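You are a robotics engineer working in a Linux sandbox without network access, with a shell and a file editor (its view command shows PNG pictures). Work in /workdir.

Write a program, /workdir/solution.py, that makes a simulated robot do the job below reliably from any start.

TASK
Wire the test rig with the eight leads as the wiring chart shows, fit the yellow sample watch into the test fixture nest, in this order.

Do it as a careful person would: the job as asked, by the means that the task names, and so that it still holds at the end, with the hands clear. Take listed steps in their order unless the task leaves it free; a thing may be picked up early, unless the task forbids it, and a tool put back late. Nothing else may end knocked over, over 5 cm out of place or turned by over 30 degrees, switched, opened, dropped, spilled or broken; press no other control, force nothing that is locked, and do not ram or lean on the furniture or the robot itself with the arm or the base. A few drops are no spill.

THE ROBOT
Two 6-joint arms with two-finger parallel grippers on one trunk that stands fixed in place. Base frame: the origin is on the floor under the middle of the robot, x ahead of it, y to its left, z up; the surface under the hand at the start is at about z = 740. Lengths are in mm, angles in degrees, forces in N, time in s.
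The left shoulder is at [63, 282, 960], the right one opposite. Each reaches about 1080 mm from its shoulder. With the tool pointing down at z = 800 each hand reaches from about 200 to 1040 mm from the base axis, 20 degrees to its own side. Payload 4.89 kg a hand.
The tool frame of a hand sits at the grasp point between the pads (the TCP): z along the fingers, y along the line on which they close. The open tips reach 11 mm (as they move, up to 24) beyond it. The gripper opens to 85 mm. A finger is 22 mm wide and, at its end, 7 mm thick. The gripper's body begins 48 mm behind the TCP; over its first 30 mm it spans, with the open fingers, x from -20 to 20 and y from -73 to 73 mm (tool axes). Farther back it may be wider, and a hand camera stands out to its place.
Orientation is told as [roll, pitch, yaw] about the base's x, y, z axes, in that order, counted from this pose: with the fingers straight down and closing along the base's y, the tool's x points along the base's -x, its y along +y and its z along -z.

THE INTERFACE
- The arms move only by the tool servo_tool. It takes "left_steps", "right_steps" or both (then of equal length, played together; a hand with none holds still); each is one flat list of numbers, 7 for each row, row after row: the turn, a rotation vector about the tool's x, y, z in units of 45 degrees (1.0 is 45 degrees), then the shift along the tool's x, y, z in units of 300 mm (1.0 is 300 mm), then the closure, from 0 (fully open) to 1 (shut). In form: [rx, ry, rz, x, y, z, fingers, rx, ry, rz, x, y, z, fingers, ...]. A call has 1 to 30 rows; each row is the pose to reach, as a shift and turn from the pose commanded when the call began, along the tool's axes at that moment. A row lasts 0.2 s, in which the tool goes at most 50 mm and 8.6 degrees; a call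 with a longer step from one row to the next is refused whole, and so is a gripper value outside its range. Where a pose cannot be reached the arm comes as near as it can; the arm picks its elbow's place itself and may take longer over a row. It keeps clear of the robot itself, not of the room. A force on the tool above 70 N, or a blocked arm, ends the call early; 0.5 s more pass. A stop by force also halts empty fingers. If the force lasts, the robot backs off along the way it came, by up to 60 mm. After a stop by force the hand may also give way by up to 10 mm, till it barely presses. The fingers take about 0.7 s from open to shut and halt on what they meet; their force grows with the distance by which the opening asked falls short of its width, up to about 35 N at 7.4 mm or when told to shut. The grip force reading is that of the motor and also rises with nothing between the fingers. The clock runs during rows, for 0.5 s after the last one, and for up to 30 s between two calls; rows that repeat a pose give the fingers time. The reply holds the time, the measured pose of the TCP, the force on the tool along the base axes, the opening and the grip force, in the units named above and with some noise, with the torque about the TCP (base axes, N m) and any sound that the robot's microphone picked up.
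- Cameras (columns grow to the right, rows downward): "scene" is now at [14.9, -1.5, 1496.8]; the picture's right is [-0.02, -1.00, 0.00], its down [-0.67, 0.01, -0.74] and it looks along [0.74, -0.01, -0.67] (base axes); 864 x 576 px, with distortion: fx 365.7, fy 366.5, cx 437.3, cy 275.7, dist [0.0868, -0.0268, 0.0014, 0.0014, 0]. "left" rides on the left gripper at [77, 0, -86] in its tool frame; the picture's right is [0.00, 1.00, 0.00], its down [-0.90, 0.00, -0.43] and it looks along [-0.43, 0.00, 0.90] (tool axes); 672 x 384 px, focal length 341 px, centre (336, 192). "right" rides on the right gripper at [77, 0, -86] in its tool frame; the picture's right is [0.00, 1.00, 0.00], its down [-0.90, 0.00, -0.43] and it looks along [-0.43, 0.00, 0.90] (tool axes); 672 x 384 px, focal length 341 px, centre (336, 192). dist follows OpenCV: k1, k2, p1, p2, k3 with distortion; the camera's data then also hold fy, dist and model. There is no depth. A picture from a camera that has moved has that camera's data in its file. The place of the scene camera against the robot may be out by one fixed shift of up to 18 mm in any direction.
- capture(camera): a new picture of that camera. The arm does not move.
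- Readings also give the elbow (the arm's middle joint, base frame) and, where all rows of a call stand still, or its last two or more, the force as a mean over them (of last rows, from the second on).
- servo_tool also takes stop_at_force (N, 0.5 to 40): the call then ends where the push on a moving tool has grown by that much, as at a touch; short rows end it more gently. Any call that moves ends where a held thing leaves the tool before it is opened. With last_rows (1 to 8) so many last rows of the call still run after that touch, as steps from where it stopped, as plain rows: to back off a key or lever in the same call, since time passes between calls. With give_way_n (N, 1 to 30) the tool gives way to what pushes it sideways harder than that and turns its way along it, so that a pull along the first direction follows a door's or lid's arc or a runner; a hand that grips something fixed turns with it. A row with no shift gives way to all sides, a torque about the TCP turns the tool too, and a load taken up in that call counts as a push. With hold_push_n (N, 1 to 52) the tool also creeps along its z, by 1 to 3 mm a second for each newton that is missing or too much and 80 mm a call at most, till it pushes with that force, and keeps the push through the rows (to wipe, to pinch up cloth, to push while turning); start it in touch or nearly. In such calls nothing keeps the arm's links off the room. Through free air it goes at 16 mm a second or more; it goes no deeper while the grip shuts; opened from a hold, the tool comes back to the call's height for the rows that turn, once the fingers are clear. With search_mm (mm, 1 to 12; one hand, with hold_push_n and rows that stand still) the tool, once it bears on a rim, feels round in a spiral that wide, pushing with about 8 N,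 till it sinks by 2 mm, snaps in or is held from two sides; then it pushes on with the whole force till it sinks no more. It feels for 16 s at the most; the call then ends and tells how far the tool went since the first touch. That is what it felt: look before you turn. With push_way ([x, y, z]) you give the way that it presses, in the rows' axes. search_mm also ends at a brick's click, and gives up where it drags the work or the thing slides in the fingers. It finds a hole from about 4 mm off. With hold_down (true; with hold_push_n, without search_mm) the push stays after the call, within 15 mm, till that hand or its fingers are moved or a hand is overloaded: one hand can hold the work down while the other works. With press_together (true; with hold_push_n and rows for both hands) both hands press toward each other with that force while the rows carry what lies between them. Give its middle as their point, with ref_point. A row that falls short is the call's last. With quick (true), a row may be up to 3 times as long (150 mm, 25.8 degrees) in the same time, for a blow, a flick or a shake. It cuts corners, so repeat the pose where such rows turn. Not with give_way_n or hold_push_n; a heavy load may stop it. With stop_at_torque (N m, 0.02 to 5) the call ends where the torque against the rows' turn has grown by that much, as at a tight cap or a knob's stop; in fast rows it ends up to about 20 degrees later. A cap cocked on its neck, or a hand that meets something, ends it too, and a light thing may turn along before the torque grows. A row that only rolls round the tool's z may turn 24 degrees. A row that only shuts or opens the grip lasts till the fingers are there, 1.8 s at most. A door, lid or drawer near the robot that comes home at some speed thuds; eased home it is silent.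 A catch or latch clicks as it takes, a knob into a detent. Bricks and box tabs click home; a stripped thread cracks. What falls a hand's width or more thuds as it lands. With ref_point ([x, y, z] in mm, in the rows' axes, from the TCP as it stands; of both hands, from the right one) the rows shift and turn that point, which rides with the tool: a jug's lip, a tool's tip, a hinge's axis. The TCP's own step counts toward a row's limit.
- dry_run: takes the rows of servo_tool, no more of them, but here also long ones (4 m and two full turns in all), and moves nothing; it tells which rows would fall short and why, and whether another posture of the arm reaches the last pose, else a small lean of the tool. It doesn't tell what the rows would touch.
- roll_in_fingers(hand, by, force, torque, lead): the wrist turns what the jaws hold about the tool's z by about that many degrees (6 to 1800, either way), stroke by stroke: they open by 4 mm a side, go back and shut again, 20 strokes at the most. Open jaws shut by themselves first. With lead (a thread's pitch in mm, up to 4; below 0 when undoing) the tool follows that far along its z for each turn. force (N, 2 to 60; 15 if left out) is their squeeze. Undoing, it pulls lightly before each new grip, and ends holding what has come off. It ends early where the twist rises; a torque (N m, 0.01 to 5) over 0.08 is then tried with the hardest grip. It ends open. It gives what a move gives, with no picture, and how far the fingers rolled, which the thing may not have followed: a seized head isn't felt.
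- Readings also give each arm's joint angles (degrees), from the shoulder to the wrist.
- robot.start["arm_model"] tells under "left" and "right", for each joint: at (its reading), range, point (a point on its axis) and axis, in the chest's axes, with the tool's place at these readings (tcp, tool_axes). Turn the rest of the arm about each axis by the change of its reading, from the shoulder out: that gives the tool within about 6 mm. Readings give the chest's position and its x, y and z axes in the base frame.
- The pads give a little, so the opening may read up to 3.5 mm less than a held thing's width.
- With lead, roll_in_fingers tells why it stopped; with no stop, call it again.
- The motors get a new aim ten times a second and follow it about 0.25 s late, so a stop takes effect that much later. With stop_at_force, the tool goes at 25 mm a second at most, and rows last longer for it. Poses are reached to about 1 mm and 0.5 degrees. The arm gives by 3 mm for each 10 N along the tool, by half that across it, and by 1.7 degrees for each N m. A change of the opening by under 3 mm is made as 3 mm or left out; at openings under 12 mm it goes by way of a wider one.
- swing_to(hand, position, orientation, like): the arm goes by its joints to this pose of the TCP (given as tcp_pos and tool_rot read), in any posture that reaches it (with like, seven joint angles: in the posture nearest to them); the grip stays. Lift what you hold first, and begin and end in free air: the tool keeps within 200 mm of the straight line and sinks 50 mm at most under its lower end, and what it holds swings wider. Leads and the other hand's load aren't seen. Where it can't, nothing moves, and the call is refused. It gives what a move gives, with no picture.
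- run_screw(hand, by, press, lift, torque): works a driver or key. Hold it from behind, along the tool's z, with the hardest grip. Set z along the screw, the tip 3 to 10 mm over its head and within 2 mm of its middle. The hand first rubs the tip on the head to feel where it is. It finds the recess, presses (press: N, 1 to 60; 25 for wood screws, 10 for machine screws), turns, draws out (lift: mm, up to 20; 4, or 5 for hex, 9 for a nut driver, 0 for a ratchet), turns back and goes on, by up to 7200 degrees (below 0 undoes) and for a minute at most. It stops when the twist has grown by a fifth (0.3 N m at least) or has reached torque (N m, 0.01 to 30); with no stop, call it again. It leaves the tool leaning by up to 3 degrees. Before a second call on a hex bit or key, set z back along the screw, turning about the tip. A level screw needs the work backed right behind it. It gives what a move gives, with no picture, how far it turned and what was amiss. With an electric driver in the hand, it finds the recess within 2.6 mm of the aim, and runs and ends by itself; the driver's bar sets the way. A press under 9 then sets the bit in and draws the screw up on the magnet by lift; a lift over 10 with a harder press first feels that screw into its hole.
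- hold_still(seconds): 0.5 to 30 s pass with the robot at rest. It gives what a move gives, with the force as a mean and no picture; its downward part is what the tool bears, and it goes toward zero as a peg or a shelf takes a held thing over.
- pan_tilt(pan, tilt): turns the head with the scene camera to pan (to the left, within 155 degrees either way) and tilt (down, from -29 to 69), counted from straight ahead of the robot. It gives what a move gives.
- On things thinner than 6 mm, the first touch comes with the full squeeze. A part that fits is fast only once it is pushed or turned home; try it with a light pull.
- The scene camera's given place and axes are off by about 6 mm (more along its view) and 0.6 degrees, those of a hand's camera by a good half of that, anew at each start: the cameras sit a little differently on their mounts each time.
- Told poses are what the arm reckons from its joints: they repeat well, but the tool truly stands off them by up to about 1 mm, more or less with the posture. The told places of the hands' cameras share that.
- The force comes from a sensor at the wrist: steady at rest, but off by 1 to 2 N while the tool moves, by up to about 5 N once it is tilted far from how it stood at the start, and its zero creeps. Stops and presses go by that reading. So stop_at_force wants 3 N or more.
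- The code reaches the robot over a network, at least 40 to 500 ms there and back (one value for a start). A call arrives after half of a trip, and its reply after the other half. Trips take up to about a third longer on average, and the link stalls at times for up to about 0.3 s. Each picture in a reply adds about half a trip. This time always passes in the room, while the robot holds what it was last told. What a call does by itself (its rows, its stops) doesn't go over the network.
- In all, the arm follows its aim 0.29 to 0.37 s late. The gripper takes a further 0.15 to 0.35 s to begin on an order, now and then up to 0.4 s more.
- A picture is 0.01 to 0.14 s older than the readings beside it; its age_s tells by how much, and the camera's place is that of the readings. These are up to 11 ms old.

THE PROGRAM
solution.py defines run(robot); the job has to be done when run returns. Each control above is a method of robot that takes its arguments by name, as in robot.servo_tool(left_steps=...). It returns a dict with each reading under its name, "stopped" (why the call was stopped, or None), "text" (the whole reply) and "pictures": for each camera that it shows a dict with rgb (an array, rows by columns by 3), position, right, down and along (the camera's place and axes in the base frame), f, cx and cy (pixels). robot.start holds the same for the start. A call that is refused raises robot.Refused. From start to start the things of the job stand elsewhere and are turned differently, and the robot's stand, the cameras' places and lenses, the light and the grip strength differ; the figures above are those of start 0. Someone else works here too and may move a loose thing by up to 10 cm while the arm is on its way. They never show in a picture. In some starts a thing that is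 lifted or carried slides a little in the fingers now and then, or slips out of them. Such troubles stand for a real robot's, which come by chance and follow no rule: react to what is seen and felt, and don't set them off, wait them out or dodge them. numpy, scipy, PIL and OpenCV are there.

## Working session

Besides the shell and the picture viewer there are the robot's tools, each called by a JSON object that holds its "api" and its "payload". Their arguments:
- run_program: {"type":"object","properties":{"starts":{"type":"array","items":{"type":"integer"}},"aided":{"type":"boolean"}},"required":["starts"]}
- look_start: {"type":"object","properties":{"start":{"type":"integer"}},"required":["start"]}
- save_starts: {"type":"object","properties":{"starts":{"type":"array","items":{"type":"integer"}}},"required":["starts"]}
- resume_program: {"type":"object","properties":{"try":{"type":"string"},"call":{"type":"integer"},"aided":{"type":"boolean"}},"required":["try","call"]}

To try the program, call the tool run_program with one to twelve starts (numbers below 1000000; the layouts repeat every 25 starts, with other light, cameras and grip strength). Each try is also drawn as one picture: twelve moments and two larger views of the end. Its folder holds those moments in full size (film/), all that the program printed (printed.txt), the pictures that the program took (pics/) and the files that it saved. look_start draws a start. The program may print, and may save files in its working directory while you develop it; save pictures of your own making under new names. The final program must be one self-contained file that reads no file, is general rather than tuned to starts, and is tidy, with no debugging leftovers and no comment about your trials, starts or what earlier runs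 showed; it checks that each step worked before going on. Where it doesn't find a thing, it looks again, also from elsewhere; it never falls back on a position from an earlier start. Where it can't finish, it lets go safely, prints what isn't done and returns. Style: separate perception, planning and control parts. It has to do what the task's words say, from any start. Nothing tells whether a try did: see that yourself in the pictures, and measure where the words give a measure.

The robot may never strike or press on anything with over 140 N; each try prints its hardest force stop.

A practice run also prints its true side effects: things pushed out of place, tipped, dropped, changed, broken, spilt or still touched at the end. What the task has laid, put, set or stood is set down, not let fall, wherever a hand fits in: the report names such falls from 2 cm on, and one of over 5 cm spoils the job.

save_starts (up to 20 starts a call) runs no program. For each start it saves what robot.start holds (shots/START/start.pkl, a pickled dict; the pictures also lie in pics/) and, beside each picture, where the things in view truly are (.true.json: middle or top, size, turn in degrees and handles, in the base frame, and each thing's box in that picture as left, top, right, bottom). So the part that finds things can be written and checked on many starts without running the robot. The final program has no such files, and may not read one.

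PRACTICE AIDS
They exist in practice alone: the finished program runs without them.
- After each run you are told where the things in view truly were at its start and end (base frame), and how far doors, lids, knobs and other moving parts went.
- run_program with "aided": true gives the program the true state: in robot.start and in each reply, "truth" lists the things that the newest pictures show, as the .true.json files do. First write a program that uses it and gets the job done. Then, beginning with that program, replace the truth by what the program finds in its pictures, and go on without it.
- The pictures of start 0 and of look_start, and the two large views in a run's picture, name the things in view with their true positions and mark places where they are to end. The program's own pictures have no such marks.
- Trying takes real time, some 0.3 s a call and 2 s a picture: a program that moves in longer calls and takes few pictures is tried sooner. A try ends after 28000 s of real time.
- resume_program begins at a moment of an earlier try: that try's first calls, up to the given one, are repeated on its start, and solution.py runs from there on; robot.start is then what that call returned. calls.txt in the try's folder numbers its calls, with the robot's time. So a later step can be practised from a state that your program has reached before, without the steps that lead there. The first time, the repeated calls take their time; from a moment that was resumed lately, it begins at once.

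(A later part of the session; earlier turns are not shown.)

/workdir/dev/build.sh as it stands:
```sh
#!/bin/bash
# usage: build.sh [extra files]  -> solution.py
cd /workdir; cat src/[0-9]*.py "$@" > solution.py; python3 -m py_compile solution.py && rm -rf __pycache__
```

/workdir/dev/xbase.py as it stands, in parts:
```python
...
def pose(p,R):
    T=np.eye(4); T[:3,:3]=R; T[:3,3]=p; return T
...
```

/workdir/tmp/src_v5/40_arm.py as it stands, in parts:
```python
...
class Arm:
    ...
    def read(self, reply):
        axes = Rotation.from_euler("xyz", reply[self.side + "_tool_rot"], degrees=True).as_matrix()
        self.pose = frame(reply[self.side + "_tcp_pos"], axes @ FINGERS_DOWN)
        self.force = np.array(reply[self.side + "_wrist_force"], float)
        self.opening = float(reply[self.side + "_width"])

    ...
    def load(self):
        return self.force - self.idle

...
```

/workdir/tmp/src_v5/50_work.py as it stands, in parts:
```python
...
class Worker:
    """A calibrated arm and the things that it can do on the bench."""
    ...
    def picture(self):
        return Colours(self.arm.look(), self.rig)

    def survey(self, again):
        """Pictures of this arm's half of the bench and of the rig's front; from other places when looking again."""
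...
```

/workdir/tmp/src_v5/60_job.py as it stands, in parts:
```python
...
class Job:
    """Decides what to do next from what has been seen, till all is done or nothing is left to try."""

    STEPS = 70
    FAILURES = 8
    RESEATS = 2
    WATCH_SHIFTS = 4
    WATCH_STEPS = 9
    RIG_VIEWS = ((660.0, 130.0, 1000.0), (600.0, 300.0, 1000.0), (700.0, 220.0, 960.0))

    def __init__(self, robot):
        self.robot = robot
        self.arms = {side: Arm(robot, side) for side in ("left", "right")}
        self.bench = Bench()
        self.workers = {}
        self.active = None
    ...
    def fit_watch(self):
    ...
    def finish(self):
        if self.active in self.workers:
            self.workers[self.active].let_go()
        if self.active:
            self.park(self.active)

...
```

View /workdir/tmp/strips.png

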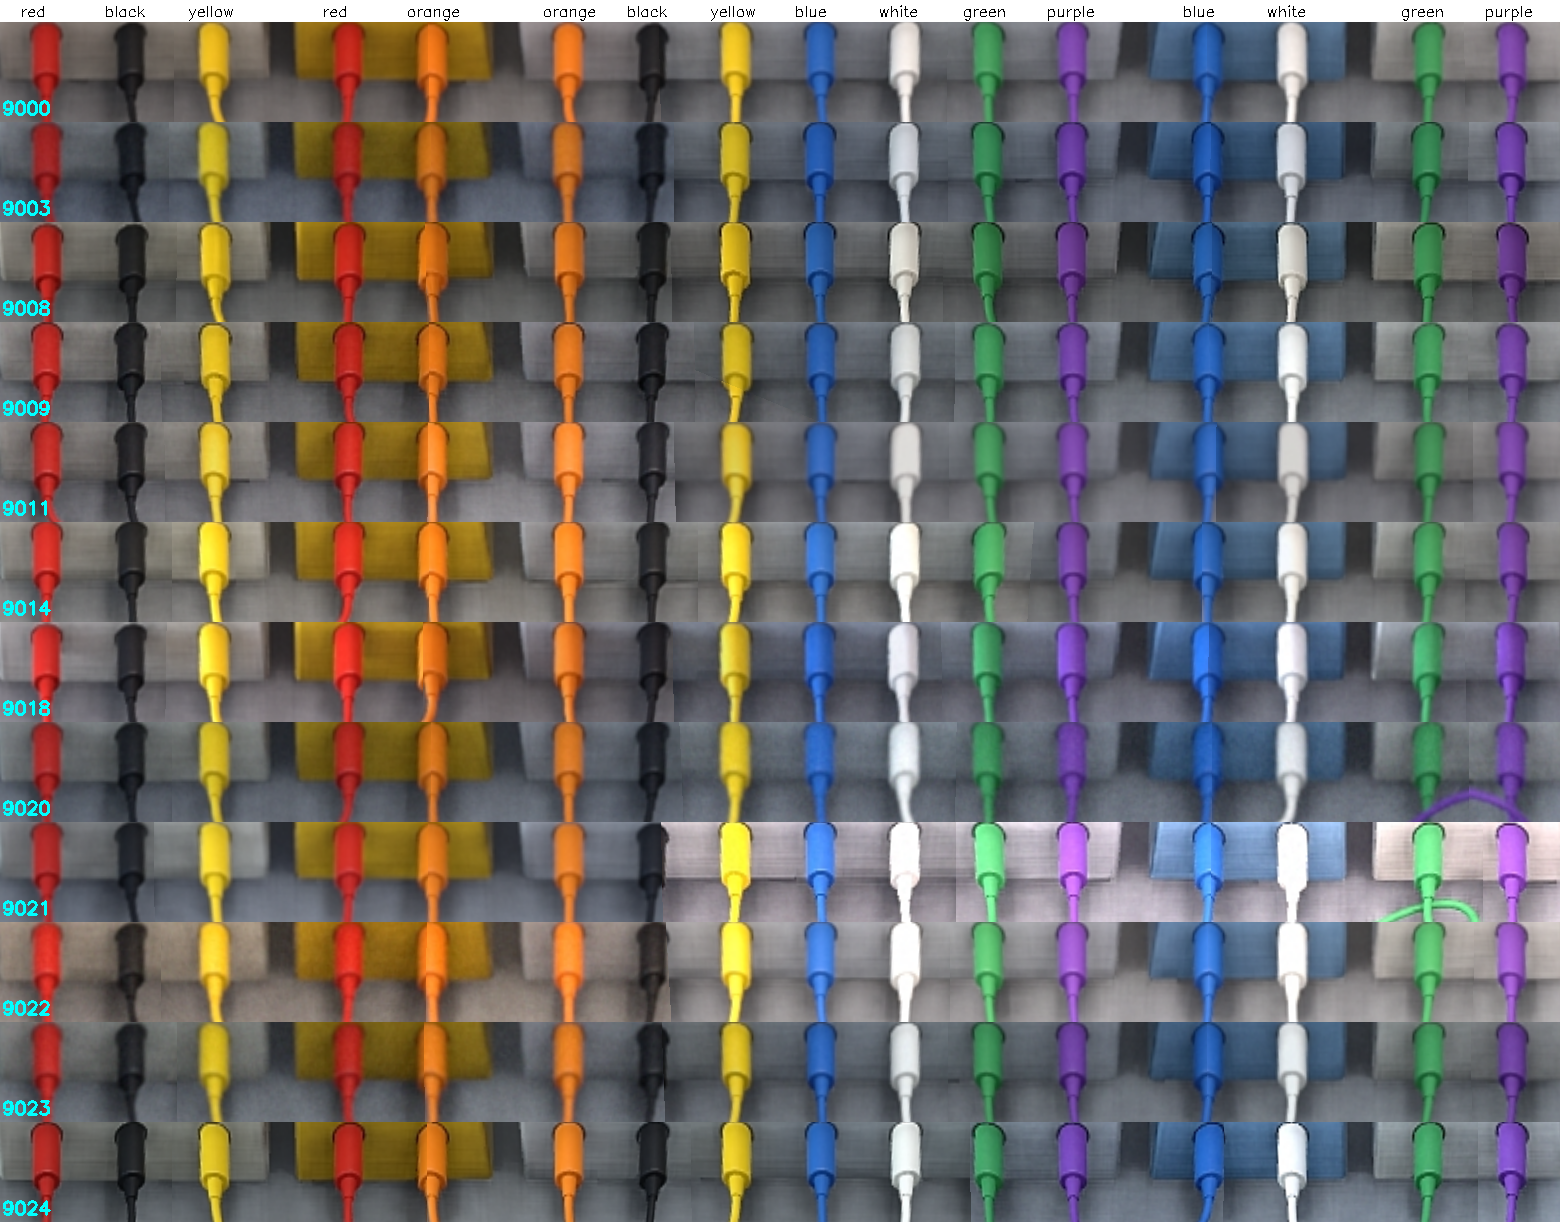

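View /workdir/tmp/m.png

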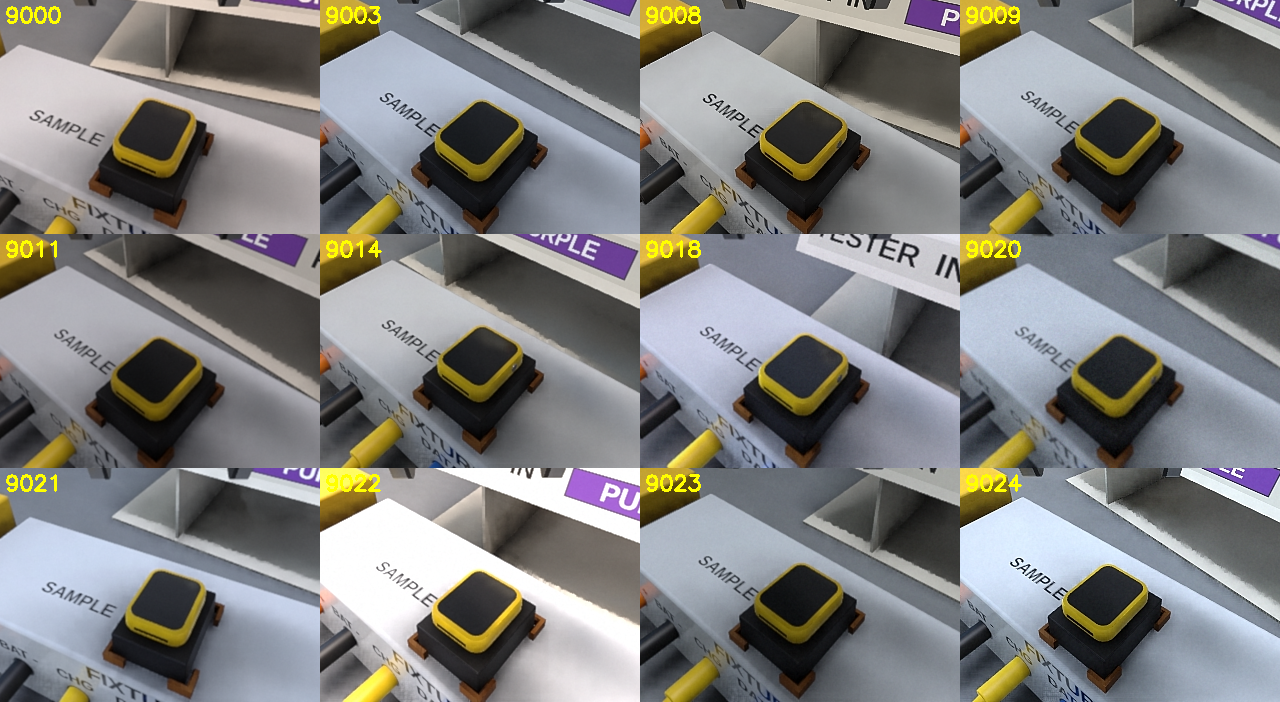

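```bash
cd /workdir && cmp solution.py runs/056_start9024/solution.py && cmp solution.py runs/054_start9002/solution.py && echo "identical to the tried file"; grep -n -i -E "print\(|open\(|truth|pickle|debug|todo|trial[^)\[:,]|start [0-9]|np\.load|imwrite|sleep" solution.py; python3 - <<'EOF'
import glob,re
for d in sorted(glob.glob('/workdir/runs/05[46]_start*'))+['/workdir/runs/053_start8028','/workdir/runs/053_start7014']:
    calls=[l.split() for l in open(d+'/calls.txt') if re.match(r'\d+ ',l)]
    gaps=[];n=0;t0=0
    for c in calls:
        if c[-1]=='capture': gaps.append((n,float(c[1])-t0)); n=0; t0=float(c[1])
        else: n+=1
    # stretches of handling between pictures: pick+carry followed at once by an insertion is a plain cycle
    out=[];i=24
    while i<len(gaps):
        n,t=gaps[i]
        if n>=4:
            j=i
            while j+1<len(gaps) and gaps[j+1][0]>=4: j+=1
            seq=gaps[i:j+1]
            out.append('.' if len(seq)==2 and seq[1][0]<16 else '['+','.join(f'{a}/{b:.0f}s' for a,b in seq)+']'); i=j
        i+=1
    print(d.split('/')[-1],''.join(out))
EOF
```

```text
identical to the tried file
054_start8026 [14/76s]........[12/71s][14/78s]........[4/11s,5/20s,9/17s]
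054_start9002 ......[14/72s]..[16/80s]........[5/12s,5/16s,8/24s]
054_start9004 ......[14/72s]....[13/75s]......[4/9s,5/12s,10/25s]
054_start9005 ......[15/76s]..[12/68s]........[7/23s][6/13s,5/14s,18/34s]
054_start9006 ....[14/69s]............[4/12s,5/18s,14/29s]
054_start9007 ..[13/67s]..............[4/9s,5/16s,8/22s]
054_start9010 ......[13/67s]..[6/15s]........[4/11s,5/15s,8/22s]
054_start9012 .......[12/66s].............[4/9s,5/9s,9/15s]
054_start9013 ................[4/9s,5/17s,8/15s]
054_start9015 ................[5/12s,5/13s,9/24s]
054_start9016 ................[4/13s,5/20s,10/26s]
054_start9017 ......[13/69s]...........[8/20s][6/11s,5/16s,10/25s]
056_start9000 ................[6/12s,5/12s,7/12s]
056_start9003 ....[11/65s][12/70s]............[4/10s,5/19s,8/22s]
056_start9008 ........[13/69s]........[6/11s,5/16s,8/20s]
056_start9009 ................[4/12s,5/19s,9/22s]
056_start9011 ....[13/75s]............[6/12s,5/18s,9/24s]
056_start9014 ................[6/12s,5/18s,9/23s]
056_start9018 ..........[14/74s][14/74s]......[6/13s,5/15s,10/27s]
056_start9020 ........[14/72s][14/74s][12/69s]........[4/11s,5/18s,8/23s]
056_start9021 [13/74s][14/70s]......[13/74s]..........[4/11s,5/14s,7/14s]
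056_start9022 ..........[12/69s]......[6/14s,5/13s,38/62s]
056_start9023 ....[14/75s]............[6/13s,5/17s,8/23s]
056_start9024 .........[12/67s]........[5/10s,5/16s,10/23s]
053_start8028 ....[14/73s][14/78s]............[4/12s,5/19s,8/25s]
053_start7014 ..[14/72s]..............[4/9s,5/17s,10/23s]grep: Unmatched [, [^, [:, [., or [=
```

```bash
cd /workdir && grep -n -i -E 'print\(|[^_a-z]open\(|truth|pickle|debug|todo|start [0-9]|np\.load|imwrite|sleep' solution.py; cat > dev/cycles.py <<'EOF'
import sys,re,glob,cv2,numpy as np
ims=[]
for run in sys.argv[1:]:
    d='/workdir/runs/'+run
    fs=sorted((f for f in glob.glob(d+'/pics/*.png') if '/000_' not in f),key=lambda f:int(f.split('/')[-1].split('_')[0]))
    calls=[l.split() for l in open(d+'/calls.txt') if re.match(r'\d+ ',l)]
    k=0;n=0;t0=0;out=[]
    for c in calls:
        if c[-1]=='capture':
            k+=1
            if n>=4 and k>24: out.append(f'{k}{fs[k-1].split("_")[-1][0]}:{n}/{float(c[1])-t0:.0f}')
            n=0;t0=float(c[1])
        else: n+=1
    print(run,' '.join(out))
EOF
python3 dev/cycles.py 054_start9012 054_start9017 056_start9024 054_start9005 054_start9010
```

```text
2243:        print("Stopped:", trouble)
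2247:        print("The hand could not be put away:", trouble)
2249:    print("Not done: " + "; ".join(undone) if undone else "All eight leads are wired and the watch is in its nest.")
054_start9012 27l:4/9 28l:8/19 35l:12/58 36l:9/18 43l:7/23 44l:10/20 51l:12/59 52l:9/18 59l:8/20 60l:10/20 67l:10/59 68l:9/18 75l:10/28 76l:10/20 83r:12/66 90l:11/57 91l:10/19 98l:8/20 99l:10/20 106r:11/56 107r:10/20 114r:8/21 115r:10/20 122r:10/58 123r:10/19 130r:8/22 131r:9/18 138r:12/58 139r:11/21 146r:8/22 147r:9/20 154r:11/57 155r:10/19 162r:10/25 163r:10/20 180l:6/11 181l:6/12 183l:6/11 184l:7/18 197l:6/11 198l:8/18 211l:4/9 212l:5/9 213l:9/15
054_start9017 27r:10/58 28r:10/21 35r:10/25 36r:10/21 43r:10/57 44r:10/21 51r:8/24 52r:8/18 59r:11/61 60r:9/20 67r:8/24 68r:8/18 75l:13/69 82l:12/59 83l:9/19 100l:11/66 101l:10/20 108l:9/24 109l:8/19 116l:10/55 117l:10/21 124l:8/24 125l:10/20 132l:12/60 133l:9/20 140l:10/23 141l:10/20 148l:12/61 149l:10/21 156l:10/23 157l:10/20 164r:18/91 165r:8/18 172r:9/25 173r:8/19 190l:8/20 192l:6/11 193l:5/16 194r:10/25
056_start9024 27l:6/10 28l:8/19 35l:10/56 36l:8/17 43l:8/22 44l:8/17 51l:10/56 52l:9/17 59l:8/19 60l:9/18 67l:10/55 68l:8/17 75l:8/21 76l:10/19 83l:12/60 84l:8/17 91l:8/25 92l:10/19 99r:12/67 106r:11/58 107r:8/17 114r:8/20 115r:8/17 122r:13/60 123r:9/19 130r:10/24 131r:8/17 138r:13/59 139r:10/19 146r:8/21 147r:9/18 154r:10/55 155r:10/19 162r:9/23 163r:8/17 180l:5/10 181l:5/16 182r:10/23
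054_start9005 27l:12/59 28l:10/21 35l:7/21 36l:9/18 43l:10/56 44l:9/18 51l:7/21 52l:8/18 59l:11/59 60l:9/18 67l:8/21 68l:9/19 75l:15/76 82l:9/61 83l:14/26 90l:7/26 91l:10/20 98r:12/68 105r:12/60 106r:10/20 113r:9/22 114r:8/18 121r:11/59 122r:11/21 129r:7/22 130r:10/20 137r:11/58 138r:9/19 145r:9/24 146r:10/20 153r:10/58 154r:8/18 161r:7/22 162r:10/20 179l:7/23 192l:6/13 193l:5/14 194r:18/34
054_start9010 27l:10/55 28l:8/18 35l:10/26 36l:10/19 43l:11/56 44l:10/20 51l:10/26 52l:9/19 59l:12/58 60l:10/19 67l:10/21 68l:8/17 75r:13/67 82r:13/59 83r:10/20 90r:10/23 91r:10/20 98l:6/15 105r:18/93 106r:9/19 113r:9/23 114r:8/18 121r:11/61 122r:10/20 129r:9/23 130r:8/17 137r:13/61 138r:10/19 145r:8/20 146r:8/18 153l:11/54 154l:10/20 161l:8/22 162l:8/17 179l:4/11 180l:5/15 181r:8/22
```

```bash
cd /workdir && python3 dev/pic.py 054_start9012 4 0.5 178 179 180 181 182 183 184 185 195 196 197 198 199 209 211 213 && cp tmp/m.png tmp/m1.png && python3 dev/pic.py 054_start9017 4 0.5 89 90 91 98 188 189 190 192 && cp tmp/m.png tmp/m2.png && python3 dev/pic.py 054_start9005 4 0.5 177 178 179 180 190 191 192 194 && cp tmp/m.png tmp/m3.png && python3 dev/pic.py 054_start9010 4 0.5 96 97 103 104 && python3 -c "
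import cv2,numpy as np
cv2.imwrite('tmp/m2.png',np.vstack([cv2.imread(f'tmp/{n}.png') for n in ('m2','m3','m')]))"; sed -n '/# The watch/,$p' src/50_work.py
```

```text
    # The watch

    def examine_watch(self, watch, again):
        """Look at the watch from two directions, other ones when looking again; return its pose or None."""
        pictures, sightings = [], []
        for headings, leans in self.WATCH_VIEWS:
            pose = next(self.room.viewpoints(watch[:3, 3], np.roll(headings, again), leans, 175.0, 12.0), None)
            if pose is None:
                return None
            self.arm.cross_to(pose, LOOK_OPENING)
            pictures.append(self.picture())
            sightings.append(find_watch(pictures[-1], self.rig))
            if sightings[-1] is None:
                return None
            watch = sightings[0]
        watch = place_watch(pictures, sightings)
        log(" watch at", None if watch is None else (apply(inverse(self.rig), watch[:3, 3]), round(heading_of(watch[:3, 0]))))
        return watch

    def take_watch(self, tool, grip):
        arm = self.arm
        arm.cross_to(shifted(tool, 35.0 * Z), WATCH_OPENING)
        arm.settle(shifted(tool, 16.0 * Z))
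        contact, _ = arm.touch_down(tool, 4.0)
        log(" watch down", (contact - tool)[:3, 3])
        if contact[2, 3] > tool[2, 3] + 4.0:
            raise Trouble("the fingers came down on something beside the watch")
        arm.move(opening=WATCH_BASE[1] - 11.0, pause=4)
        log(" watch width", arm.opening, arm.load)
        if abs(arm.opening - WATCH_BASE[1]) > 2.0:
            raise Trouble("the fingers did not close on the watch")
        self.held = Held("the watch", grip_of(arm.pose, tool @ grip), arm.opening, picture=self.picture())
        self.carry(shifted(arm.aim, 18.0 * Z))

    def carry_watch(self, spot):
        """Carry the watch low over the bench, away from the rig first, till it is above a spot."""
        over = shifted(spot @ inverse(self.held.pose), 18.0 * Z)
        self.carry(shifted(self.arm.aim, min(over[0, 3] - self.arm.aim[0, 3], 0.0) * X))
        self.carry(over, guard=None)

    def stand_watch_aside(self):
        """Move the watch out of the way of the leads."""
        watch = self.examine_watch(self.bench.watch, 0)
        if watch is None:
            raise Trouble("the watch is not where it was")
        self.bench.watch = watch
        if not bars_wiring(self.rig, watch, CHART):
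            return
        planned = plan_watch_aside(self.room, watch)
        if planned is None:
            raise Trouble("the watch cannot be moved out of the way")
        spot, plan = planned
        self.take_watch(*plan)
        self.carry_watch(spot)
        self.set_down_watch()
        self.bench.watch = spot

    def move_watch(self, watch):
        """Take the watch to its nest, or as far as the bench before it; return where it should be now."""
        arm, nested, halfway = self.arm, self.rig @ NESTED, self.rig @ BEFORE_NEST
        direct = plan_watch(self.room, watch, nested)
        plan = direct or plan_watch(self.room, watch, halfway)
        if plan is None:
            raise Trouble("the watch cannot be taken where it lies")
        self.take_watch(*plan)
        over = shifted(nested @ inverse(self.held.pose), 25.0 * Z)
        if not direct or np.linalg.norm((over - arm.aim)[:3, 3]) > 60.0:
            self.carry_watch(halfway)
            if not direct:
                self.set_down_watch()
                return halfway
            self.carry(shifted(over, -65.0 * X), guard=None)
        self.carry(over)
        self.nest_watch()
        return nested

    def feel_down(self, goal):
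        """Lift the held watch clear of the nest's corners and lower it toward a pose; return where it touches."""
        arm, over = self.arm, shifted(goal, 11.0 * Z)
        if arm.aim[2, 3] < over[2, 3]:
            arm.travel(shifted(arm.aim, (over - arm.aim)[2, 3] * Z), step=8.0)
        arm.settle(over, step=8.0)
        contact = arm.touch_down(shifted(goal, -4.0 * Z), 4.0)[0]  # log
        log(" watch set", goal[:3, 3], (contact - goal)[:3, 3])
        return contact  # log
        return arm.touch_down(shifted(goal, -4.0 * Z), 4.0)[0]

    def nest_watch(self):
        """Feel for where the held watch sinks between the corners of the nest, and let go of it there."""
        held, contacts = self.held, []
        held.pose = plan_nesting(self.room, held.pose, watch_slide(held.picture, self.picture(), held.pose))
        nested = self.rig @ NESTED @ inverse(held.pose)
        for offset in self.NEST_TRIES:
            contacts.append(self.feel_down(shifted(nested, [*offset, 0.0])))
            heights = [(contact - nested)[2, 3] for contact in contacts]
            if min(heights) < max(1.5, max(heights) - 3.5):
                break
        lowest = contacts[np.argmin(heights)]
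        self.arm.move(lowest if lowest is contacts[-1] else self.feel_down(lowest), step=CREEP, loaded=True)
        self.rise(WATCH_OPENING)

    def set_down_watch(self):
        """Stand the held watch on the bench, clear of the rig; it may hang lower than it was taken."""
        arm = self.arm
        place = (arm.aim @ self.held.pose)[:3, 3]
        start, way = arm.aim, (self.room.bench_height(place) + WATCH_HEIGHT - place[2]) * Z
        if way[2] < -40.0:
            way = (self.rig @ BEFORE_NEST)[:3, 3] - place
            legs = (8.0 * Z, way * [1, 1, 0] + 8.0 * Z, way + 30.0 * Z)
            arm.travel(*(shifted(start, leg) for leg in legs), guard=12.0)
        arm.touch_down(shifted(start, way - 3.0 * Z), 4.0)
        self.rise(WATCH_OPENING)
```

View /workdir/tmp/m1.png

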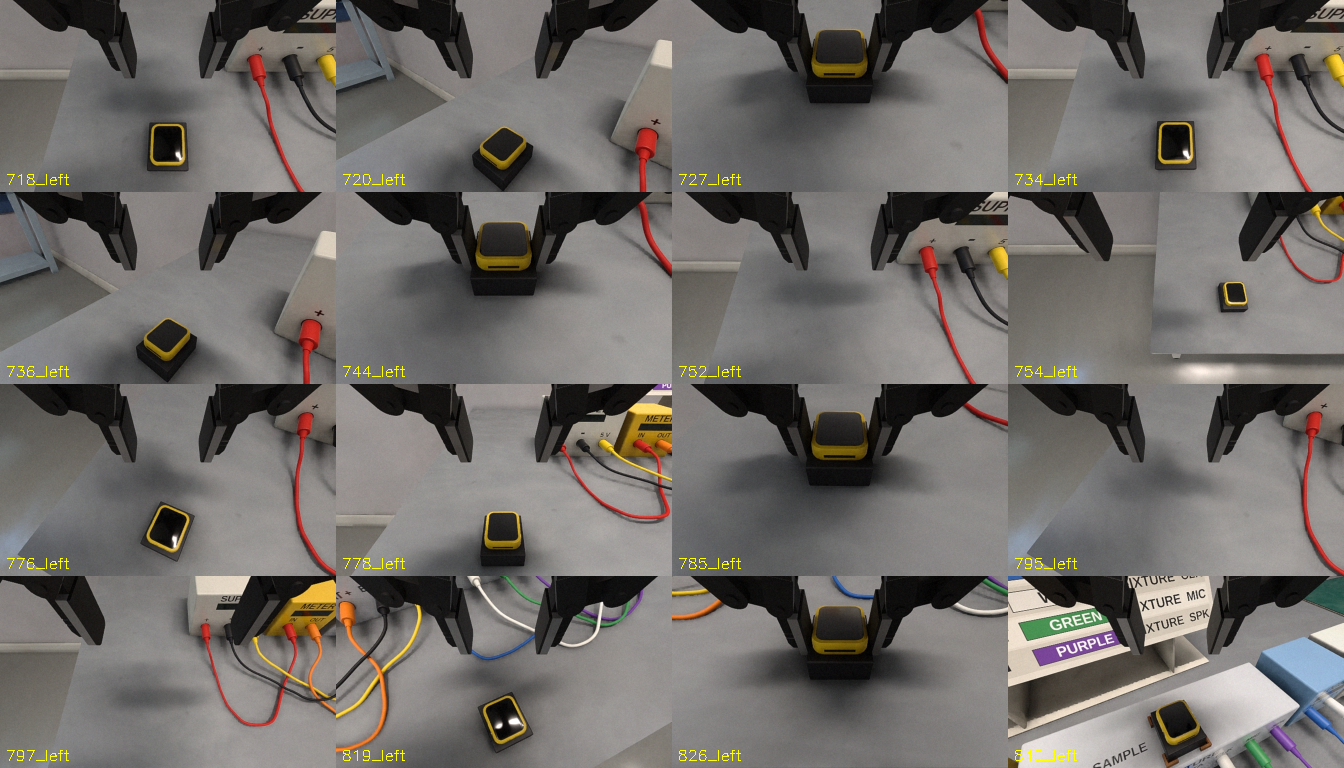

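View /workdir/tmp/m2.png

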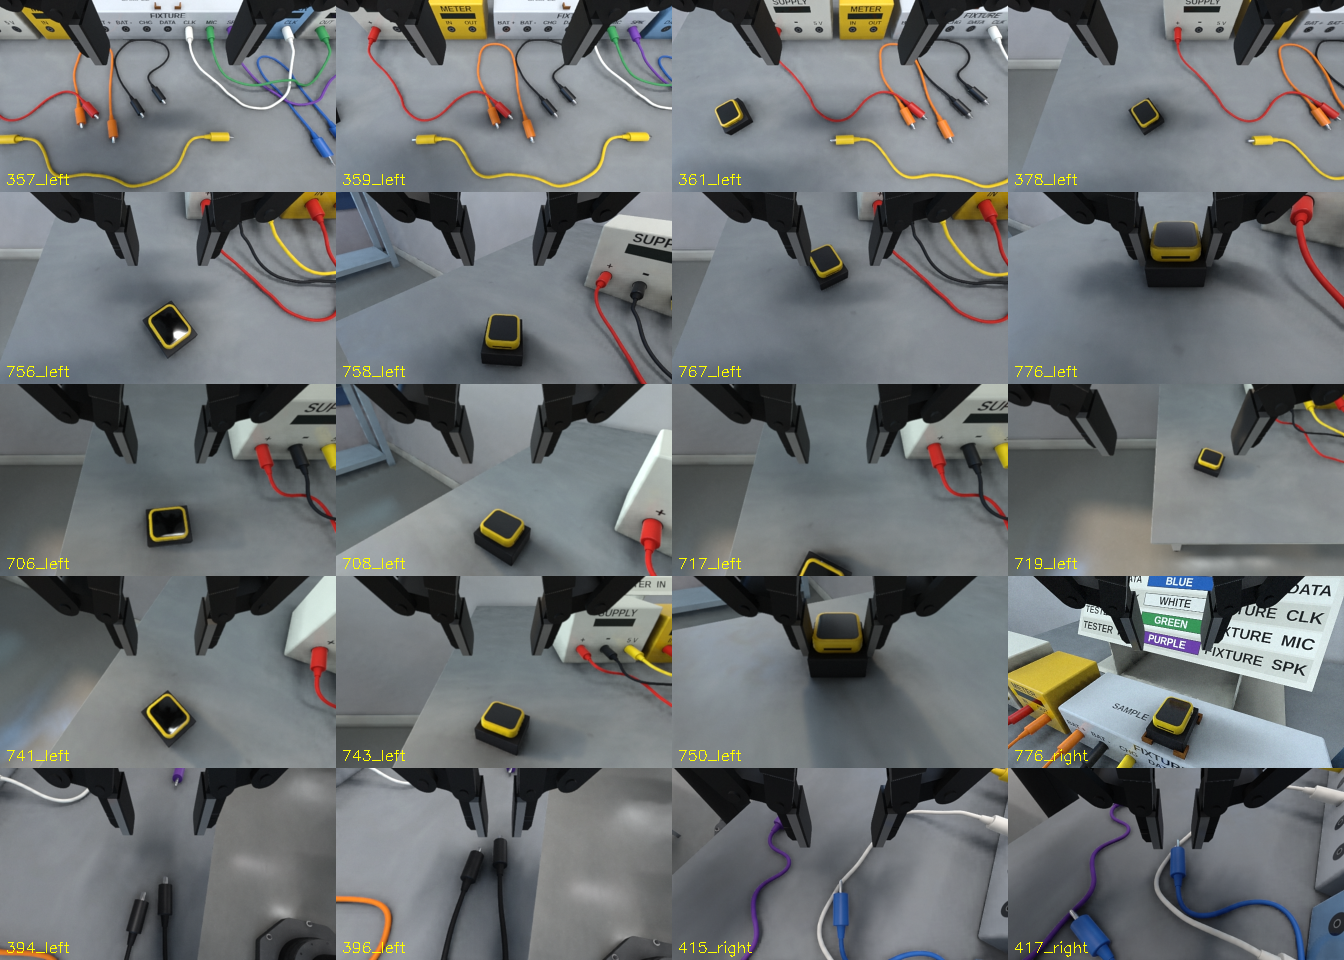

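```bash
cd /workdir && grep -c . runs/054_start9012/calls.txt; awk '$NF=="capture"{k++} k>=177&&k<=185||k>=196&&k<=198{printf "%s:%s%s ",$1,$2,($NF=="capture"?"[pic"k"]":"")}' runs/054_start9012/calls.txt; echo; sed -n '/def put_down/,/# The watch/p' src/50_work.py; cat src/34_watchplan.py
```

```text
790
663:1629.4[pic177] 664:1635.5 665:1635.6[pic178] 666:1639.0 667:1639.0[pic179] 668:1642.2 669:1643.3 670:1644.5 671:1645.6 672:1647.9 673:1650.2 674:1650.3[pic180] 675:1652.8 676:1654.2 677:1655.1 678:1656.4 679:1660.7 680:1662.4 681:1662.5[pic181] 682:1665.9 683:1666.0[pic182] 684:1669.2 685:1670.3 686:1671.5 687:1672.6 688:1674.9 689:1677.2 690:1677.3[pic183] 691:1679.1 692:1684.3 693:1685.5 694:1686.4 695:1687.8 696:1692.0 697:1695.1 698:1695.2[pic184] 699:1698.1 700:1698.2[pic185] 701:1700.8 724:1737.4[pic196] 725:1740.2 726:1741.3 727:1742.5 728:1743.6 729:1746.1 730:1748.2 731:1748.3[pic197] 732:1750.1 733:1751.1 734:1754.7 735:1755.8 736:1756.7 737:1758.0 738:1762.2 739:1766.4 740:1766.5[pic198] 741:1769.0 
    def put_down(self):
        """Lay the held plug on the bench after a step that failed."""
        arm = self.arm
        self.slacken()
        if arm.aim[2, 3] > BENCH_HEIGHT + LEAD_HANG:
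            with suppress(Trouble):
                return self.berth()
        here = apply(inverse(self.rig) @ arm.aim, self.held.pose[:3, 3])
        down = (PLUG_RADIUS - SOCKET_HEIGHT - here[2]) * Z
        goals = [shifted(arm.aim, (x - here[0]) * X) for x in (np.clip(here[0], -235.0, -75.0), -150.0, -235.0)]
        goal = next((goal for goal in goals if self.room.fits(shifted(goal, down), 26.0, 8.0)), goals[0])
        arm.move(arm.reach.nearest(arm.aim, goal), guard=12.0)
        tool = arm.reach.nearest(arm.aim, shifted(arm.aim, down))
        if arm.aim[2, 3] > tool[2, 3] + 20.0:
            arm.move(shifted(tool, 20.0 * Z), guard=12.0)
        self.set_down_plug(tool)

    def let_go(self):
        """Get the hand empty and up after a step that failed."""
        for _ in range(3):
            with suppress(Trouble):
                if self.held is not None and self.arm.holds():
                    self.put_down() if self.held.colour else self.set_down_watch()
                elif self.arm.aim[2, 3] < self.arm.SAFE_HEIGHT - 1.0:
                    self.rise(max(self.arm.opening + 8.0, 22.0))
                self.held = None
                return
        raise Trouble(f"the {self.arm.side} hand cannot get clear")

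    # The watch


# ---------------------------------------------------------------------------
# Planning: the watch
# ---------------------------------------------------------------------------

def watch_hold(lean):
    """The tool's pose in the watch's frame, with the pads on the long sides of its base."""
    axes = tool_axes(0.0, lean)
    heel = axes @ [FINGER_HALF, 0.0, tip_reach(WATCH_BASE[1])]
    return frame([lean / 6 - FINGER_HALF, 0.0, 5.0 - WATCH_HEIGHT] - heel, axes)


def plan_watch(room, watch, goal):
    """The tool's pose that takes the watch for a goal, and the watch's pose in the tool frame; or None."""
    ends = sorted((watch, watch @ frame(axes=turn(Z, 180.0))), key=lambda pose: -pose[0, 0])
    for lean, end in itertools.product(np.arange(8.0, 39.0, 2.0), ends):
        hold = watch_hold(lean)
        if all(room.allows(shifted(pose @ hold, height * Z), WATCH_OPENING, 1.0, "watch")
               for pose in (end, goal) for height in (0.0, 30.0)):
            return end @ hold, inverse(hold)
    return None


def plan_nesting(room, grip, slide):
    """The grip to reckon with for a watch that has slid; its pitch stays where the hand has no room to take it out."""
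    if room.allows(room.rig @ NESTED @ inverse(grip @ slide), WATCH_OPENING, 0.0, "watch"):
        return grip @ slide
    return grip @ frame(slide[:3, 3])


def bars_wiring(rig, watch, colours):
    """Whether the watch stands where the plugs of some leads go in, or where their bows come to lie."""
    place = apply(inverse(rig), watch[:3, 3])
    margin = np.interp(place[0], [-125.0, -100.0], [12.0, 45.0])
    return any(outside_bow(colour, place) < margin for colour in colours)


def plan_watch_aside(room, watch):
    """The nearest free spot for the watch beside the rig, and the plan to take it there; or None."""
    sides = [*range(490, 611, 30), *range(-450, -611, -30)]
    places = grid(np.arange(-220.0, -90.0, 30.0), sides, WATCH_TOPS[:1]).reshape(-1, 3)
    costs = np.linalg.norm(apply(room.rig, places) - watch[:3, 3], axis=-1)
    costs += 300.0 * ramp(on_map(room.bench.distance_to(CHART), places), 80.0, 45.0)
    for place in places[np.argsort(costs)]:
        spot = room.rig @ frame(place)
        plan = plan_watch(room, watch, spot)
        if plan is not None:
            return spot, plan
    return None


def is_nested(rig, watch):
    miss = inverse(rig @ NESTED) @ watch
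    square = np.abs(np.diag(miss)).min() > np.cos(np.radians(4.5))
    return bool(square and np.all(np.abs(miss[:3, 3]) < [3.0, 3.0, 2.5]))
```

```bash
cd /workdir && python3 - <<'EOF'
import pickle,numpy as np
cal=pickle.load(open('tmp/cal_054_start9012.pkl','rb'))
cal={k:np.array(v).tolist() for k,v in cal.items()}
open('tmp/x.py','w').write(f'''
CAL = {cal}
Worker.calibrated = lambda self, rig: tuple(np.array(CAL[self.arm.side]))
def run(robot):
    job = Job(robot)
    job.workers = {{side: Worker(arm, None, job.bench) for side, arm in job.arms.items()}}
    job.survey("left")
    job.fit_watch(); job.finish()
    print("\\n".join(l[5:170] for l in _LOG if " pic " not in l), job.nested)
''')
EOF
./dev/build.sh tmp/x.py
```

```text
(no output)
```

{"api": "resume_program", "payload": {"try": "054_start9012", "call": 663}}

```text
start 9012: the program ran to its end; ended at 1862 s after 134 calls; force stops 0; side effects: none; picture: runs/057_start9012/film.png
truly, at the start (base frame, mm): red lead middle [858.0, 248.0, 776.0]; red plug middle [765.0, 274.0, 747.0], turned -88.0 degrees; red plug middle [770.0, 239.0, 747.0], turned -89.0 degrees; black lead middle [783.0, 88.0, 743.0]; black plug middle [674.0, 96.0, 747.0], turned -83.0 degrees; black plug middle [680.0, 53.0, 747.0], turned -83.0 degrees; yellow lead middle [784.0, 317.0, 743.0]; yellow plug middle [689.0, 371.0, 747.0], turned -108.0 degrees; yellow plug middle [675.0, 329.0, 747.0], turned -108.0 degrees; orange lead middle [842.0, 177.0, 743.0]; orange plug middle [740.0, 169.0, 747.0], turned -71.0 degrees; orange plug middle [755.0, 127.0, 747.0], turned -71.0 degrees; blue lead middle [853.0, -199.0, 743.0]; blue plug middle [761.0, -169.0, 747.0], turned -65.0 degrees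; blue plug middle [780.0, -209.0, 747.0], turned -65.0 degrees; white lead middle [770.0, -52.0, 743.0]
truly, at the end (base frame, mm): red lead middle [789.0, 350.0, 752.0]; red plug middle [886.0, 271.0, 770.0], turned 90.0 degrees; red plug middle [886.0, 422.0, 770.0], turned 90.0 degrees; black lead middle [807.0, 250.0, 758.0]; black plug middle [886.0, 119.0, 770.0], turned 90.0 degrees; black plug middle [886.0, 380.0, 770.0], turned 90.0 degrees; yellow lead middle [808.0, 207.0, 754.0]; yellow plug middle [886.0, 77.0, 770.0], turned 90.0 degrees; yellow plug middle [886.0, 338.0, 770.0], turned 90.0 degrees; orange lead middle [788.0, 197.0, 753.0]; orange plug middle [886.0, 161.0, 770.0], turned 90.0 degrees; orange plug middle [886.0, 229.0, 770.0], turned 90.0 degrees; blue lead middle [800.0, -47.0, 753.0]; blue plug middle [888.0, -159.0, 770.0], turned 89.0 degrees; blue plug middle [888.0, 35.0, 770.0], turned 91.0 degrees; white lead middle [791.0, -103.0, 755.0]
atch down [0.2 0.3 0.5]
 watch width 40.2 [0. 0. 0.]
TROUBLE the watch has slipped
  STOP stopped in row 3 (left hand): the force on the tool changed by as much as was asked; the c [687.6 525.7 787.7] [ 0.  -1.   0.3]
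watch 0.98 [694.9 526.  768.8]
seating supply + 0.98 -1.3
seating meter in 0.95 0.0
seating supply - 0.98 -1.8
seating fixture bat- 0.98 -1.4
seating supply 5 V 0.97 -1.7
seating fixture chg 0.98 -1.2
seating meter out 0.98 -0.7
seating fixture bat+ 0.98 -1.0
seating fixture data 0.98 -1.1
survey left gre(906,-57,0) gaps {} 10
seating logger data 0.96 -1.3
seating fixture data 0.95 -1.1
seating logger clk 0.86 -0.9
seating fixture clk 0.98 -0.8
seating tester out 0.95 -1.1
seating fixture mic 0.95 -1.2
seating tester in 0.95 -1.1
seating fixture spk 0.98 -1.1
survey right  gaps {} 16
watch 0.96 [695.  525.5 768.8]
watch 0.99 [695.1 525.8 768.8]
 tilt [-2.2  0.3] 1.0
 watch at (array([-204.6,  490.4,   -1.7]), 1)
 watch down [ 0.1 -0.8  0.6]
 watch width 40.2 [0. 0. 0.]
TROUBLE the watch has slipped
  STOP stopped in row 3 (left hand): the force on the tool changed by as much as was asked; the c [688.6  35.  787.6] [-0.1 -0.7  0. ]
watch 0.98 [692.   35.8 768.6]
seating supply + 0.98 -0.9
seating meter in 0.96 0.1
seating supply - 0.97 -0.9
seating fixture bat- 0.97 -0.8
seating supply 5 V 0.97 -0.9
seating fixture chg 0.96 -0.5
seating meter out 0.96 -0.7
seating fixture bat+ 0.96 -0.3
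seating fixture data 0.96 -0.2
seating fixture clk 0.96 -0.3
seating fixture mic 0.98 -0.2
seating fixture spk 0.97 -0.2
survey left  gaps {} 16
watch 0.85 [691.5  34.8 768.1]
seating fixture bat- 0.98 -1.2
seating fixture chg 0.97 -0.8
seating fixture bat+ 0.96 -0.9
seating logger data 0.97 -0.7
seating fixture data 0.98 -1.0
seating logger clk 0.91 -0.4
seating fixture clk 0.91 -0.5
seating tester out 0.96 -0.6
seating fixture mic 0.98 -0.8
seating tester in 0.96 -0.5
seating fixture spk 0.98 -0.8
survey right  gaps {} 16
watch 0.98 [691.9  35.2 768.6]
watch 1.0 [691.7  35.5 768.6]
 tilt [-1.5  0.1] 1.0
 watch at (array([-208.3,   -0. ,   -2. ]), 0)
 watch down [-0.   0.2  0.1]
 watch width 40.2 [0. 0. 0.]
 watch held [-0.3  0.   0.2] pitch -0.9 0.98
  STOP stopped in row 8 (left hand): the force on the tool changed by as much as was asked; the c [931.3  35.5 839.1] [-0.1 -0.1  1.2]
 watch set [930.4  35.4 839.5] [ 0.9  0.1 -0.4]
watch 0.96 [934.   35.5 838.6]
watch 0.96 [934.1  35.5 838.6]
 tilt [-1.6 -0.3] 0.99
 watch at (array([33.8, -0. , 68.3]), 0) True
```

```bash
cd /workdir && cp tmp/final_v5.py solution.py
```

```text
(no output)
```

```bash
cd /workdir && python3 - <<'EOF'
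s=open('tmp/x.py').read()
s=s[:s.index('def run(robot)')]+'''
_check = Worker.check_hold
def check(self):
    log("HOLD", self.held.width, self.arm.opening, self.arm.pose[:3, 3])
    try:
        _check(self)
    except Trouble:
        self.picture()
        raise
Worker.check_hold = check
def run(robot):
    job = Job(robot)
    job.workers = {side: Worker(arm, None, job.bench) for side, arm in job.arms.items()}
    job.survey("left")
    job.fit_watch(); job.finish()
    print("\\n".join(l[5:110] for l in _LOG if any(w in l for w in ("HOLD", "TROUBLE", "width", "heard", "held"))), job.nested)
'''
open('tmp/x.py','w').write(s)
EOF
./dev/build.sh tmp/x.py
```

```text
(no output)
```

{"api": "resume_program", "payload": {"try": "054_start9012", "call": 663}}

```text
start 9012: the program ran to its end; ended at 1702 s after 40 calls; force stops 0; side effects: none; picture: runs/058_start9012/film.png
truly, at the start (base frame, mm): red lead middle [858.0, 248.0, 776.0]; red plug middle [765.0, 274.0, 747.0], turned -88.0 degrees; red plug middle [770.0, 239.0, 747.0], turned -89.0 degrees; black lead middle [783.0, 88.0, 743.0]; black plug middle [674.0, 96.0, 747.0], turned -83.0 degrees; black plug middle [680.0, 53.0, 747.0], turned -83.0 degrees; yellow lead middle [784.0, 317.0, 743.0]; yellow plug middle [689.0, 371.0, 747.0], turned -108.0 degrees; yellow plug middle [675.0, 329.0, 747.0], turned -108.0 degrees; orange lead middle [842.0, 177.0, 743.0]; orange plug middle [740.0, 169.0, 747.0], turned -71.0 degrees; orange plug middle [755.0, 127.0, 747.0], turned -71.0 degrees; blue lead middle [853.0, -199.0, 743.0]; blue plug middle [761.0, -169.0, 747.0], turned -65.0 degrees; blue plug middle [780.0, -209.0, 747.0], turned -65.0 degrees; white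 lead middle [770.0, -52.0, 743.0]
truly, at the end (base frame, mm): red lead middle [789.0, 350.0, 752.0]; red plug middle [886.0, 271.0, 770.0], turned 90.0 degrees; red plug middle [886.0, 422.0, 770.0], turned 90.0 degrees; black lead middle [807.0, 250.0, 758.0]; black plug middle [886.0, 119.0, 770.0], turned 90.0 degrees; black plug middle [886.0, 380.0, 770.0], turned 90.0 degrees; yellow lead middle [808.0, 207.0, 754.0]; yellow plug middle [886.0, 77.0, 770.0], turned 90.0 degrees; yellow plug middle [886.0, 338.0, 770.0], turned 90.0 degrees; orange lead middle [788.0, 197.0, 753.0]; orange plug middle [886.0, 161.0, 770.0], turned 90.0 degrees; orange plug middle [886.0, 229.0, 770.0], turned 90.0 degrees; blue lead middle [800.0, -47.0, 753.0]; blue plug middle [888.0, -159.0, 770.0], turned 89.0 degrees; blue plug middle [888.0, 35.0, 770.0], turned 91.0 degrees; white lead middle [791.0, -103.0, 755.0]
 watch width 40.2 [0. 0. 0.]
HOLD 40.2 40.2 [797.7 525.7 787.9]
HOLD 40.2 40.2 [687.3 525.6 788.1]
HOLD 40.2 40.2 [689.7  35.3 789.3]
HOLD 40.2 40.2 [865.5  36.5 864.9]
HOLD 40.2 40.2 [930.3  34.3 864.5]
 watch held [-0.1  0.   0.5] pitch -0.9 0.99 True
```

```bash
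cd /workdir && cp tmp/final_v5.py solution.py
```

```text
(no output)
```

```bash
cd /workdir && grep -v -E "seating| pic " runs/057_start9012/log.txt | cut -c1-200 | head -24; echo; grep -v -E "seating| pic " runs/058_start9012/log.txt | cut -c1-200 | head -14; sed -n 664,700p runs/057_start9012/calls.txt | tr '\n' ';'; echo; sed -n 664,692p runs/058_start9012/calls.txt | tr '\n' ';'; ./dev/build.sh tmp/x.py
```

```text
2410 watch 0.97 [800.3 525.2 768.8]
2412 survey left blu(905,35,1) whi(905,-11,-0) gre(906,-57,0) gaps {} 10
2417 watch 0.92 [800.8 525.2 768.8]
2420 watch 0.99 [800.5 525.5 768.8]
2420  tilt [-1.7 -0.4] 1.0
2420  watch at (array([-99.1, 490. ,  -1.3]), 0)
2425  watch down [0.1 0.  0.2]
2427  watch width 40.2 [0. 0. 0.]
2430 TROUBLE the watch has slipped
2431   STOP stopped in row 3 (left hand): the force on the tool changed by as much as was asked; the c [797.5 525.4 786.9] [-0.4 -0.1  0.7]
2439 watch 0.94 [800.4 525.2 768.8]
2442 watch 0.98 [800.4 525.1 768.7]
2442  tilt [-1.8 -0.1] 1.0
2442  watch at (array([-99.3, 489.9,  -1.7]), 1)
2448  watch down [0.2 0.3 0.5]
2451  watch width 40.2 [0. 0. 0.]
2460 TROUBLE the watch has slipped
2461   STOP stopped in row 3 (left hand): the force on the tool changed by as much as was asked; the c [687.6 525.7 787.7] [ 0.  -1.   0.3]
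2480 watch 0.98 [694.9 526.  768.8]
2482 survey left gre(906,-57,0) gaps {} 10
2499 survey right  gaps {} 16
2506 watch 0.96 [695.  525.5 768.8]
2509 watch 0.99 [695.1 525.8 768.8]
2509  tilt [-2.2  0.3] 1.0

  15 watch 0.95 [800.7 525.7 768.8]
  17 survey left blu(904,35,1) whi(905,-11,-0) gre(906,-57,0) gaps {} 10
  22 watch 0.92 [800.7 525.3 768.8]
  26 watch 0.99 [800.8 525.5 768.8]
  26  tilt [-1.8 -0.1] 1.0
  26  watch at (array([-99.1, 490. ,  -1.3]), 0)
  32  watch down [0.3 0.5 1.3]
  35  watch width 40.2 [0. 0. 0.]
  38 HOLD 40.2 40.2 [797.7 525.7 787.9]
  44 HOLD 40.2 40.2 [687.3 525.6 788.1]
  49   astray [2.4 0.1 1.8] [-0.2  0.6 -0.8]
  49 HOLD 40.2 40.2 [689.7  35.3 789.3]
  51 HOLD 40.2 40.2 [865.5  36.5 864.9]
  55 HOLD 40.2 40.2 [930.3  34.3 864.5]
664 1631.0 s servo_tool;665 1632.6 s servo_tool;666 1632.7 s capture;667 1635.1 s servo_tool;668 1635.2 s capture;669 1637.7 s servo_tool;670 1637.8 s capture;671 1640.2 s servo_tool;672 1640.3 s capture;673 1642.7 s servo_tool;674 1642.8 s capture;675 1648.7 s servo_tool;676 1648.8 s capture;677 1652.1 s servo_tool;678 1652.2 s capture;679 1655.4 s servo_tool;680 1656.5 s servo_tool;681 1658.9 s servo_tool;682 1661.0 s servo_tool;683 1661.1 s capture;684 1663.6 s servo_tool;685 1664.9 s servo_tool;686 1665.8 s servo_tool;687 1667.3 s servo_tool;688 1671.6 s servo_tool;689 1673.3 s servo_tool;690 1673.4 s capture;691 1676.8 s servo_tool;692 1676.9 s capture;693 1680.0 s servo_tool;694 1681.2 s servo_tool;695 1682.3 s servo_tool;696 1683.4 s servo_tool;697 1685.7 s servo_tool;698 1688.1 s servo_tool;699 1688.2 s capture;700 1689.9 s servo_tool;
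664 1631.0 s servo_tool;665 1632.6 s servo_tool;666 1632.7 s capture;667 1635.1 s servo_tool;668 1635.2 s capture;669 1637.6 s servo_tool;670 1637.7 s capture;671 1640.1 s servo_tool;672 1640.2 s capture;673 1642.5 s servo_tool;674 1642.6 s capture;675 1648.6 s servo_tool;676 1648.7 s capture;677 1652.0 s servo_tool;678 1652.1 s capture;679 1655.2 s servo_tool;680 1656.4 s servo_tool;681 1657.5 s servo_tool;682 1658.6 s servo_tool;683 1660.9 s servo_tool;684 1663.1 s servo_tool;685 1663.2 s capture;686 1664.9 s servo_tool;687 1670.1 s servo_tool;688 1673.6 s servo_tool;689 1675.5 s servo_tool;690 1678.8 s servo_tool;691 1678.9 s capture;692 1681.8 s servo_tool;
```

{"api": "resume_program", "payload": {"try": "054_start9012", "call": 663}}

```text
start 9012: the program ran to its end; ended at 1699 s after 37 calls; force stops 0; side effects: none; picture: runs/059_start9012/film.png
truly, at the start (base frame, mm): red lead middle [858.0, 248.0, 776.0]; red plug middle [765.0, 274.0, 747.0], turned -88.0 degrees; red plug middle [770.0, 239.0, 747.0], turned -89.0 degrees; black lead middle [783.0, 88.0, 743.0]; black plug middle [674.0, 96.0, 747.0], turned -83.0 degrees; black plug middle [680.0, 53.0, 747.0], turned -83.0 degrees; yellow lead middle [784.0, 317.0, 743.0]; yellow plug middle [689.0, 371.0, 747.0], turned -108.0 degrees; yellow plug middle [675.0, 329.0, 747.0], turned -108.0 degrees; orange lead middle [842.0, 177.0, 743.0]; orange plug middle [740.0, 169.0, 747.0], turned -71.0 degrees; orange plug middle [755.0, 127.0, 747.0], turned -71.0 degrees; blue lead middle [853.0, -199.0, 743.0]; blue plug middle [761.0, -169.0, 747.0], turned -65.0 degrees; blue plug middle [780.0, -209.0, 747.0], turned -65.0 degrees; white lead middle [770.0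, -52.0, 743.0]
truly, at the end (base frame, mm): red lead middle [789.0, 350.0, 752.0]; red plug middle [886.0, 271.0, 770.0], turned 90.0 degrees; red plug middle [886.0, 422.0, 770.0], turned 90.0 degrees; black lead middle [807.0, 250.0, 758.0]; black plug middle [886.0, 119.0, 770.0], turned 90.0 degrees; black plug middle [886.0, 380.0, 770.0], turned 90.0 degrees; yellow lead middle [808.0, 207.0, 754.0]; yellow plug middle [886.0, 77.0, 770.0], turned 90.0 degrees; yellow plug middle [886.0, 338.0, 770.0], turned 90.0 degrees; orange lead middle [788.0, 197.0, 753.0]; orange plug middle [886.0, 161.0, 770.0], turned 90.0 degrees; orange plug middle [886.0, 229.0, 770.0], turned 90.0 degrees; blue lead middle [800.0, -47.0, 753.0]; blue plug middle [888.0, -159.0, 770.0], turned 89.0 degrees; blue plug middle [888.0, 35.0, 770.0], turned 91.0 degrees; white lead middle [791.0, -103.0, 755.0]
 watch width 40.2 [0. 0. 0.]
HOLD 40.2 40.2 [797.2 525.5 787.5]
HOLD 40.2 40.2 [687.9 525.4 788.3]
HOLD 40.2 40.2 [685.5  34.7 786.8]
HOLD 40.2 40.2 [864.8  36.7 864.1]
HOLD 40.2 40.2 [930.2  35.  864.7]
 watch held [ 0.   0.  -4.7] pitch -2.6 0.96 True
```

```bash
cd /workdir && cp tmp/final_v5.py solution.py
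```

```text
(no output)
```

```bash
cd /workdir && sed -i 's/WATCH_STEPS = 9/WATCH_STEPS = 16/' src/60_job.py && python3 dev/final.py && cp solution.py tmp/final_v6.py && diff tmp/final_v5.py solution.py
```

```text
2249 lines []
2067c2067
<     WATCH_STEPS = 9
---
>     WATCH_STEPS = 16
```

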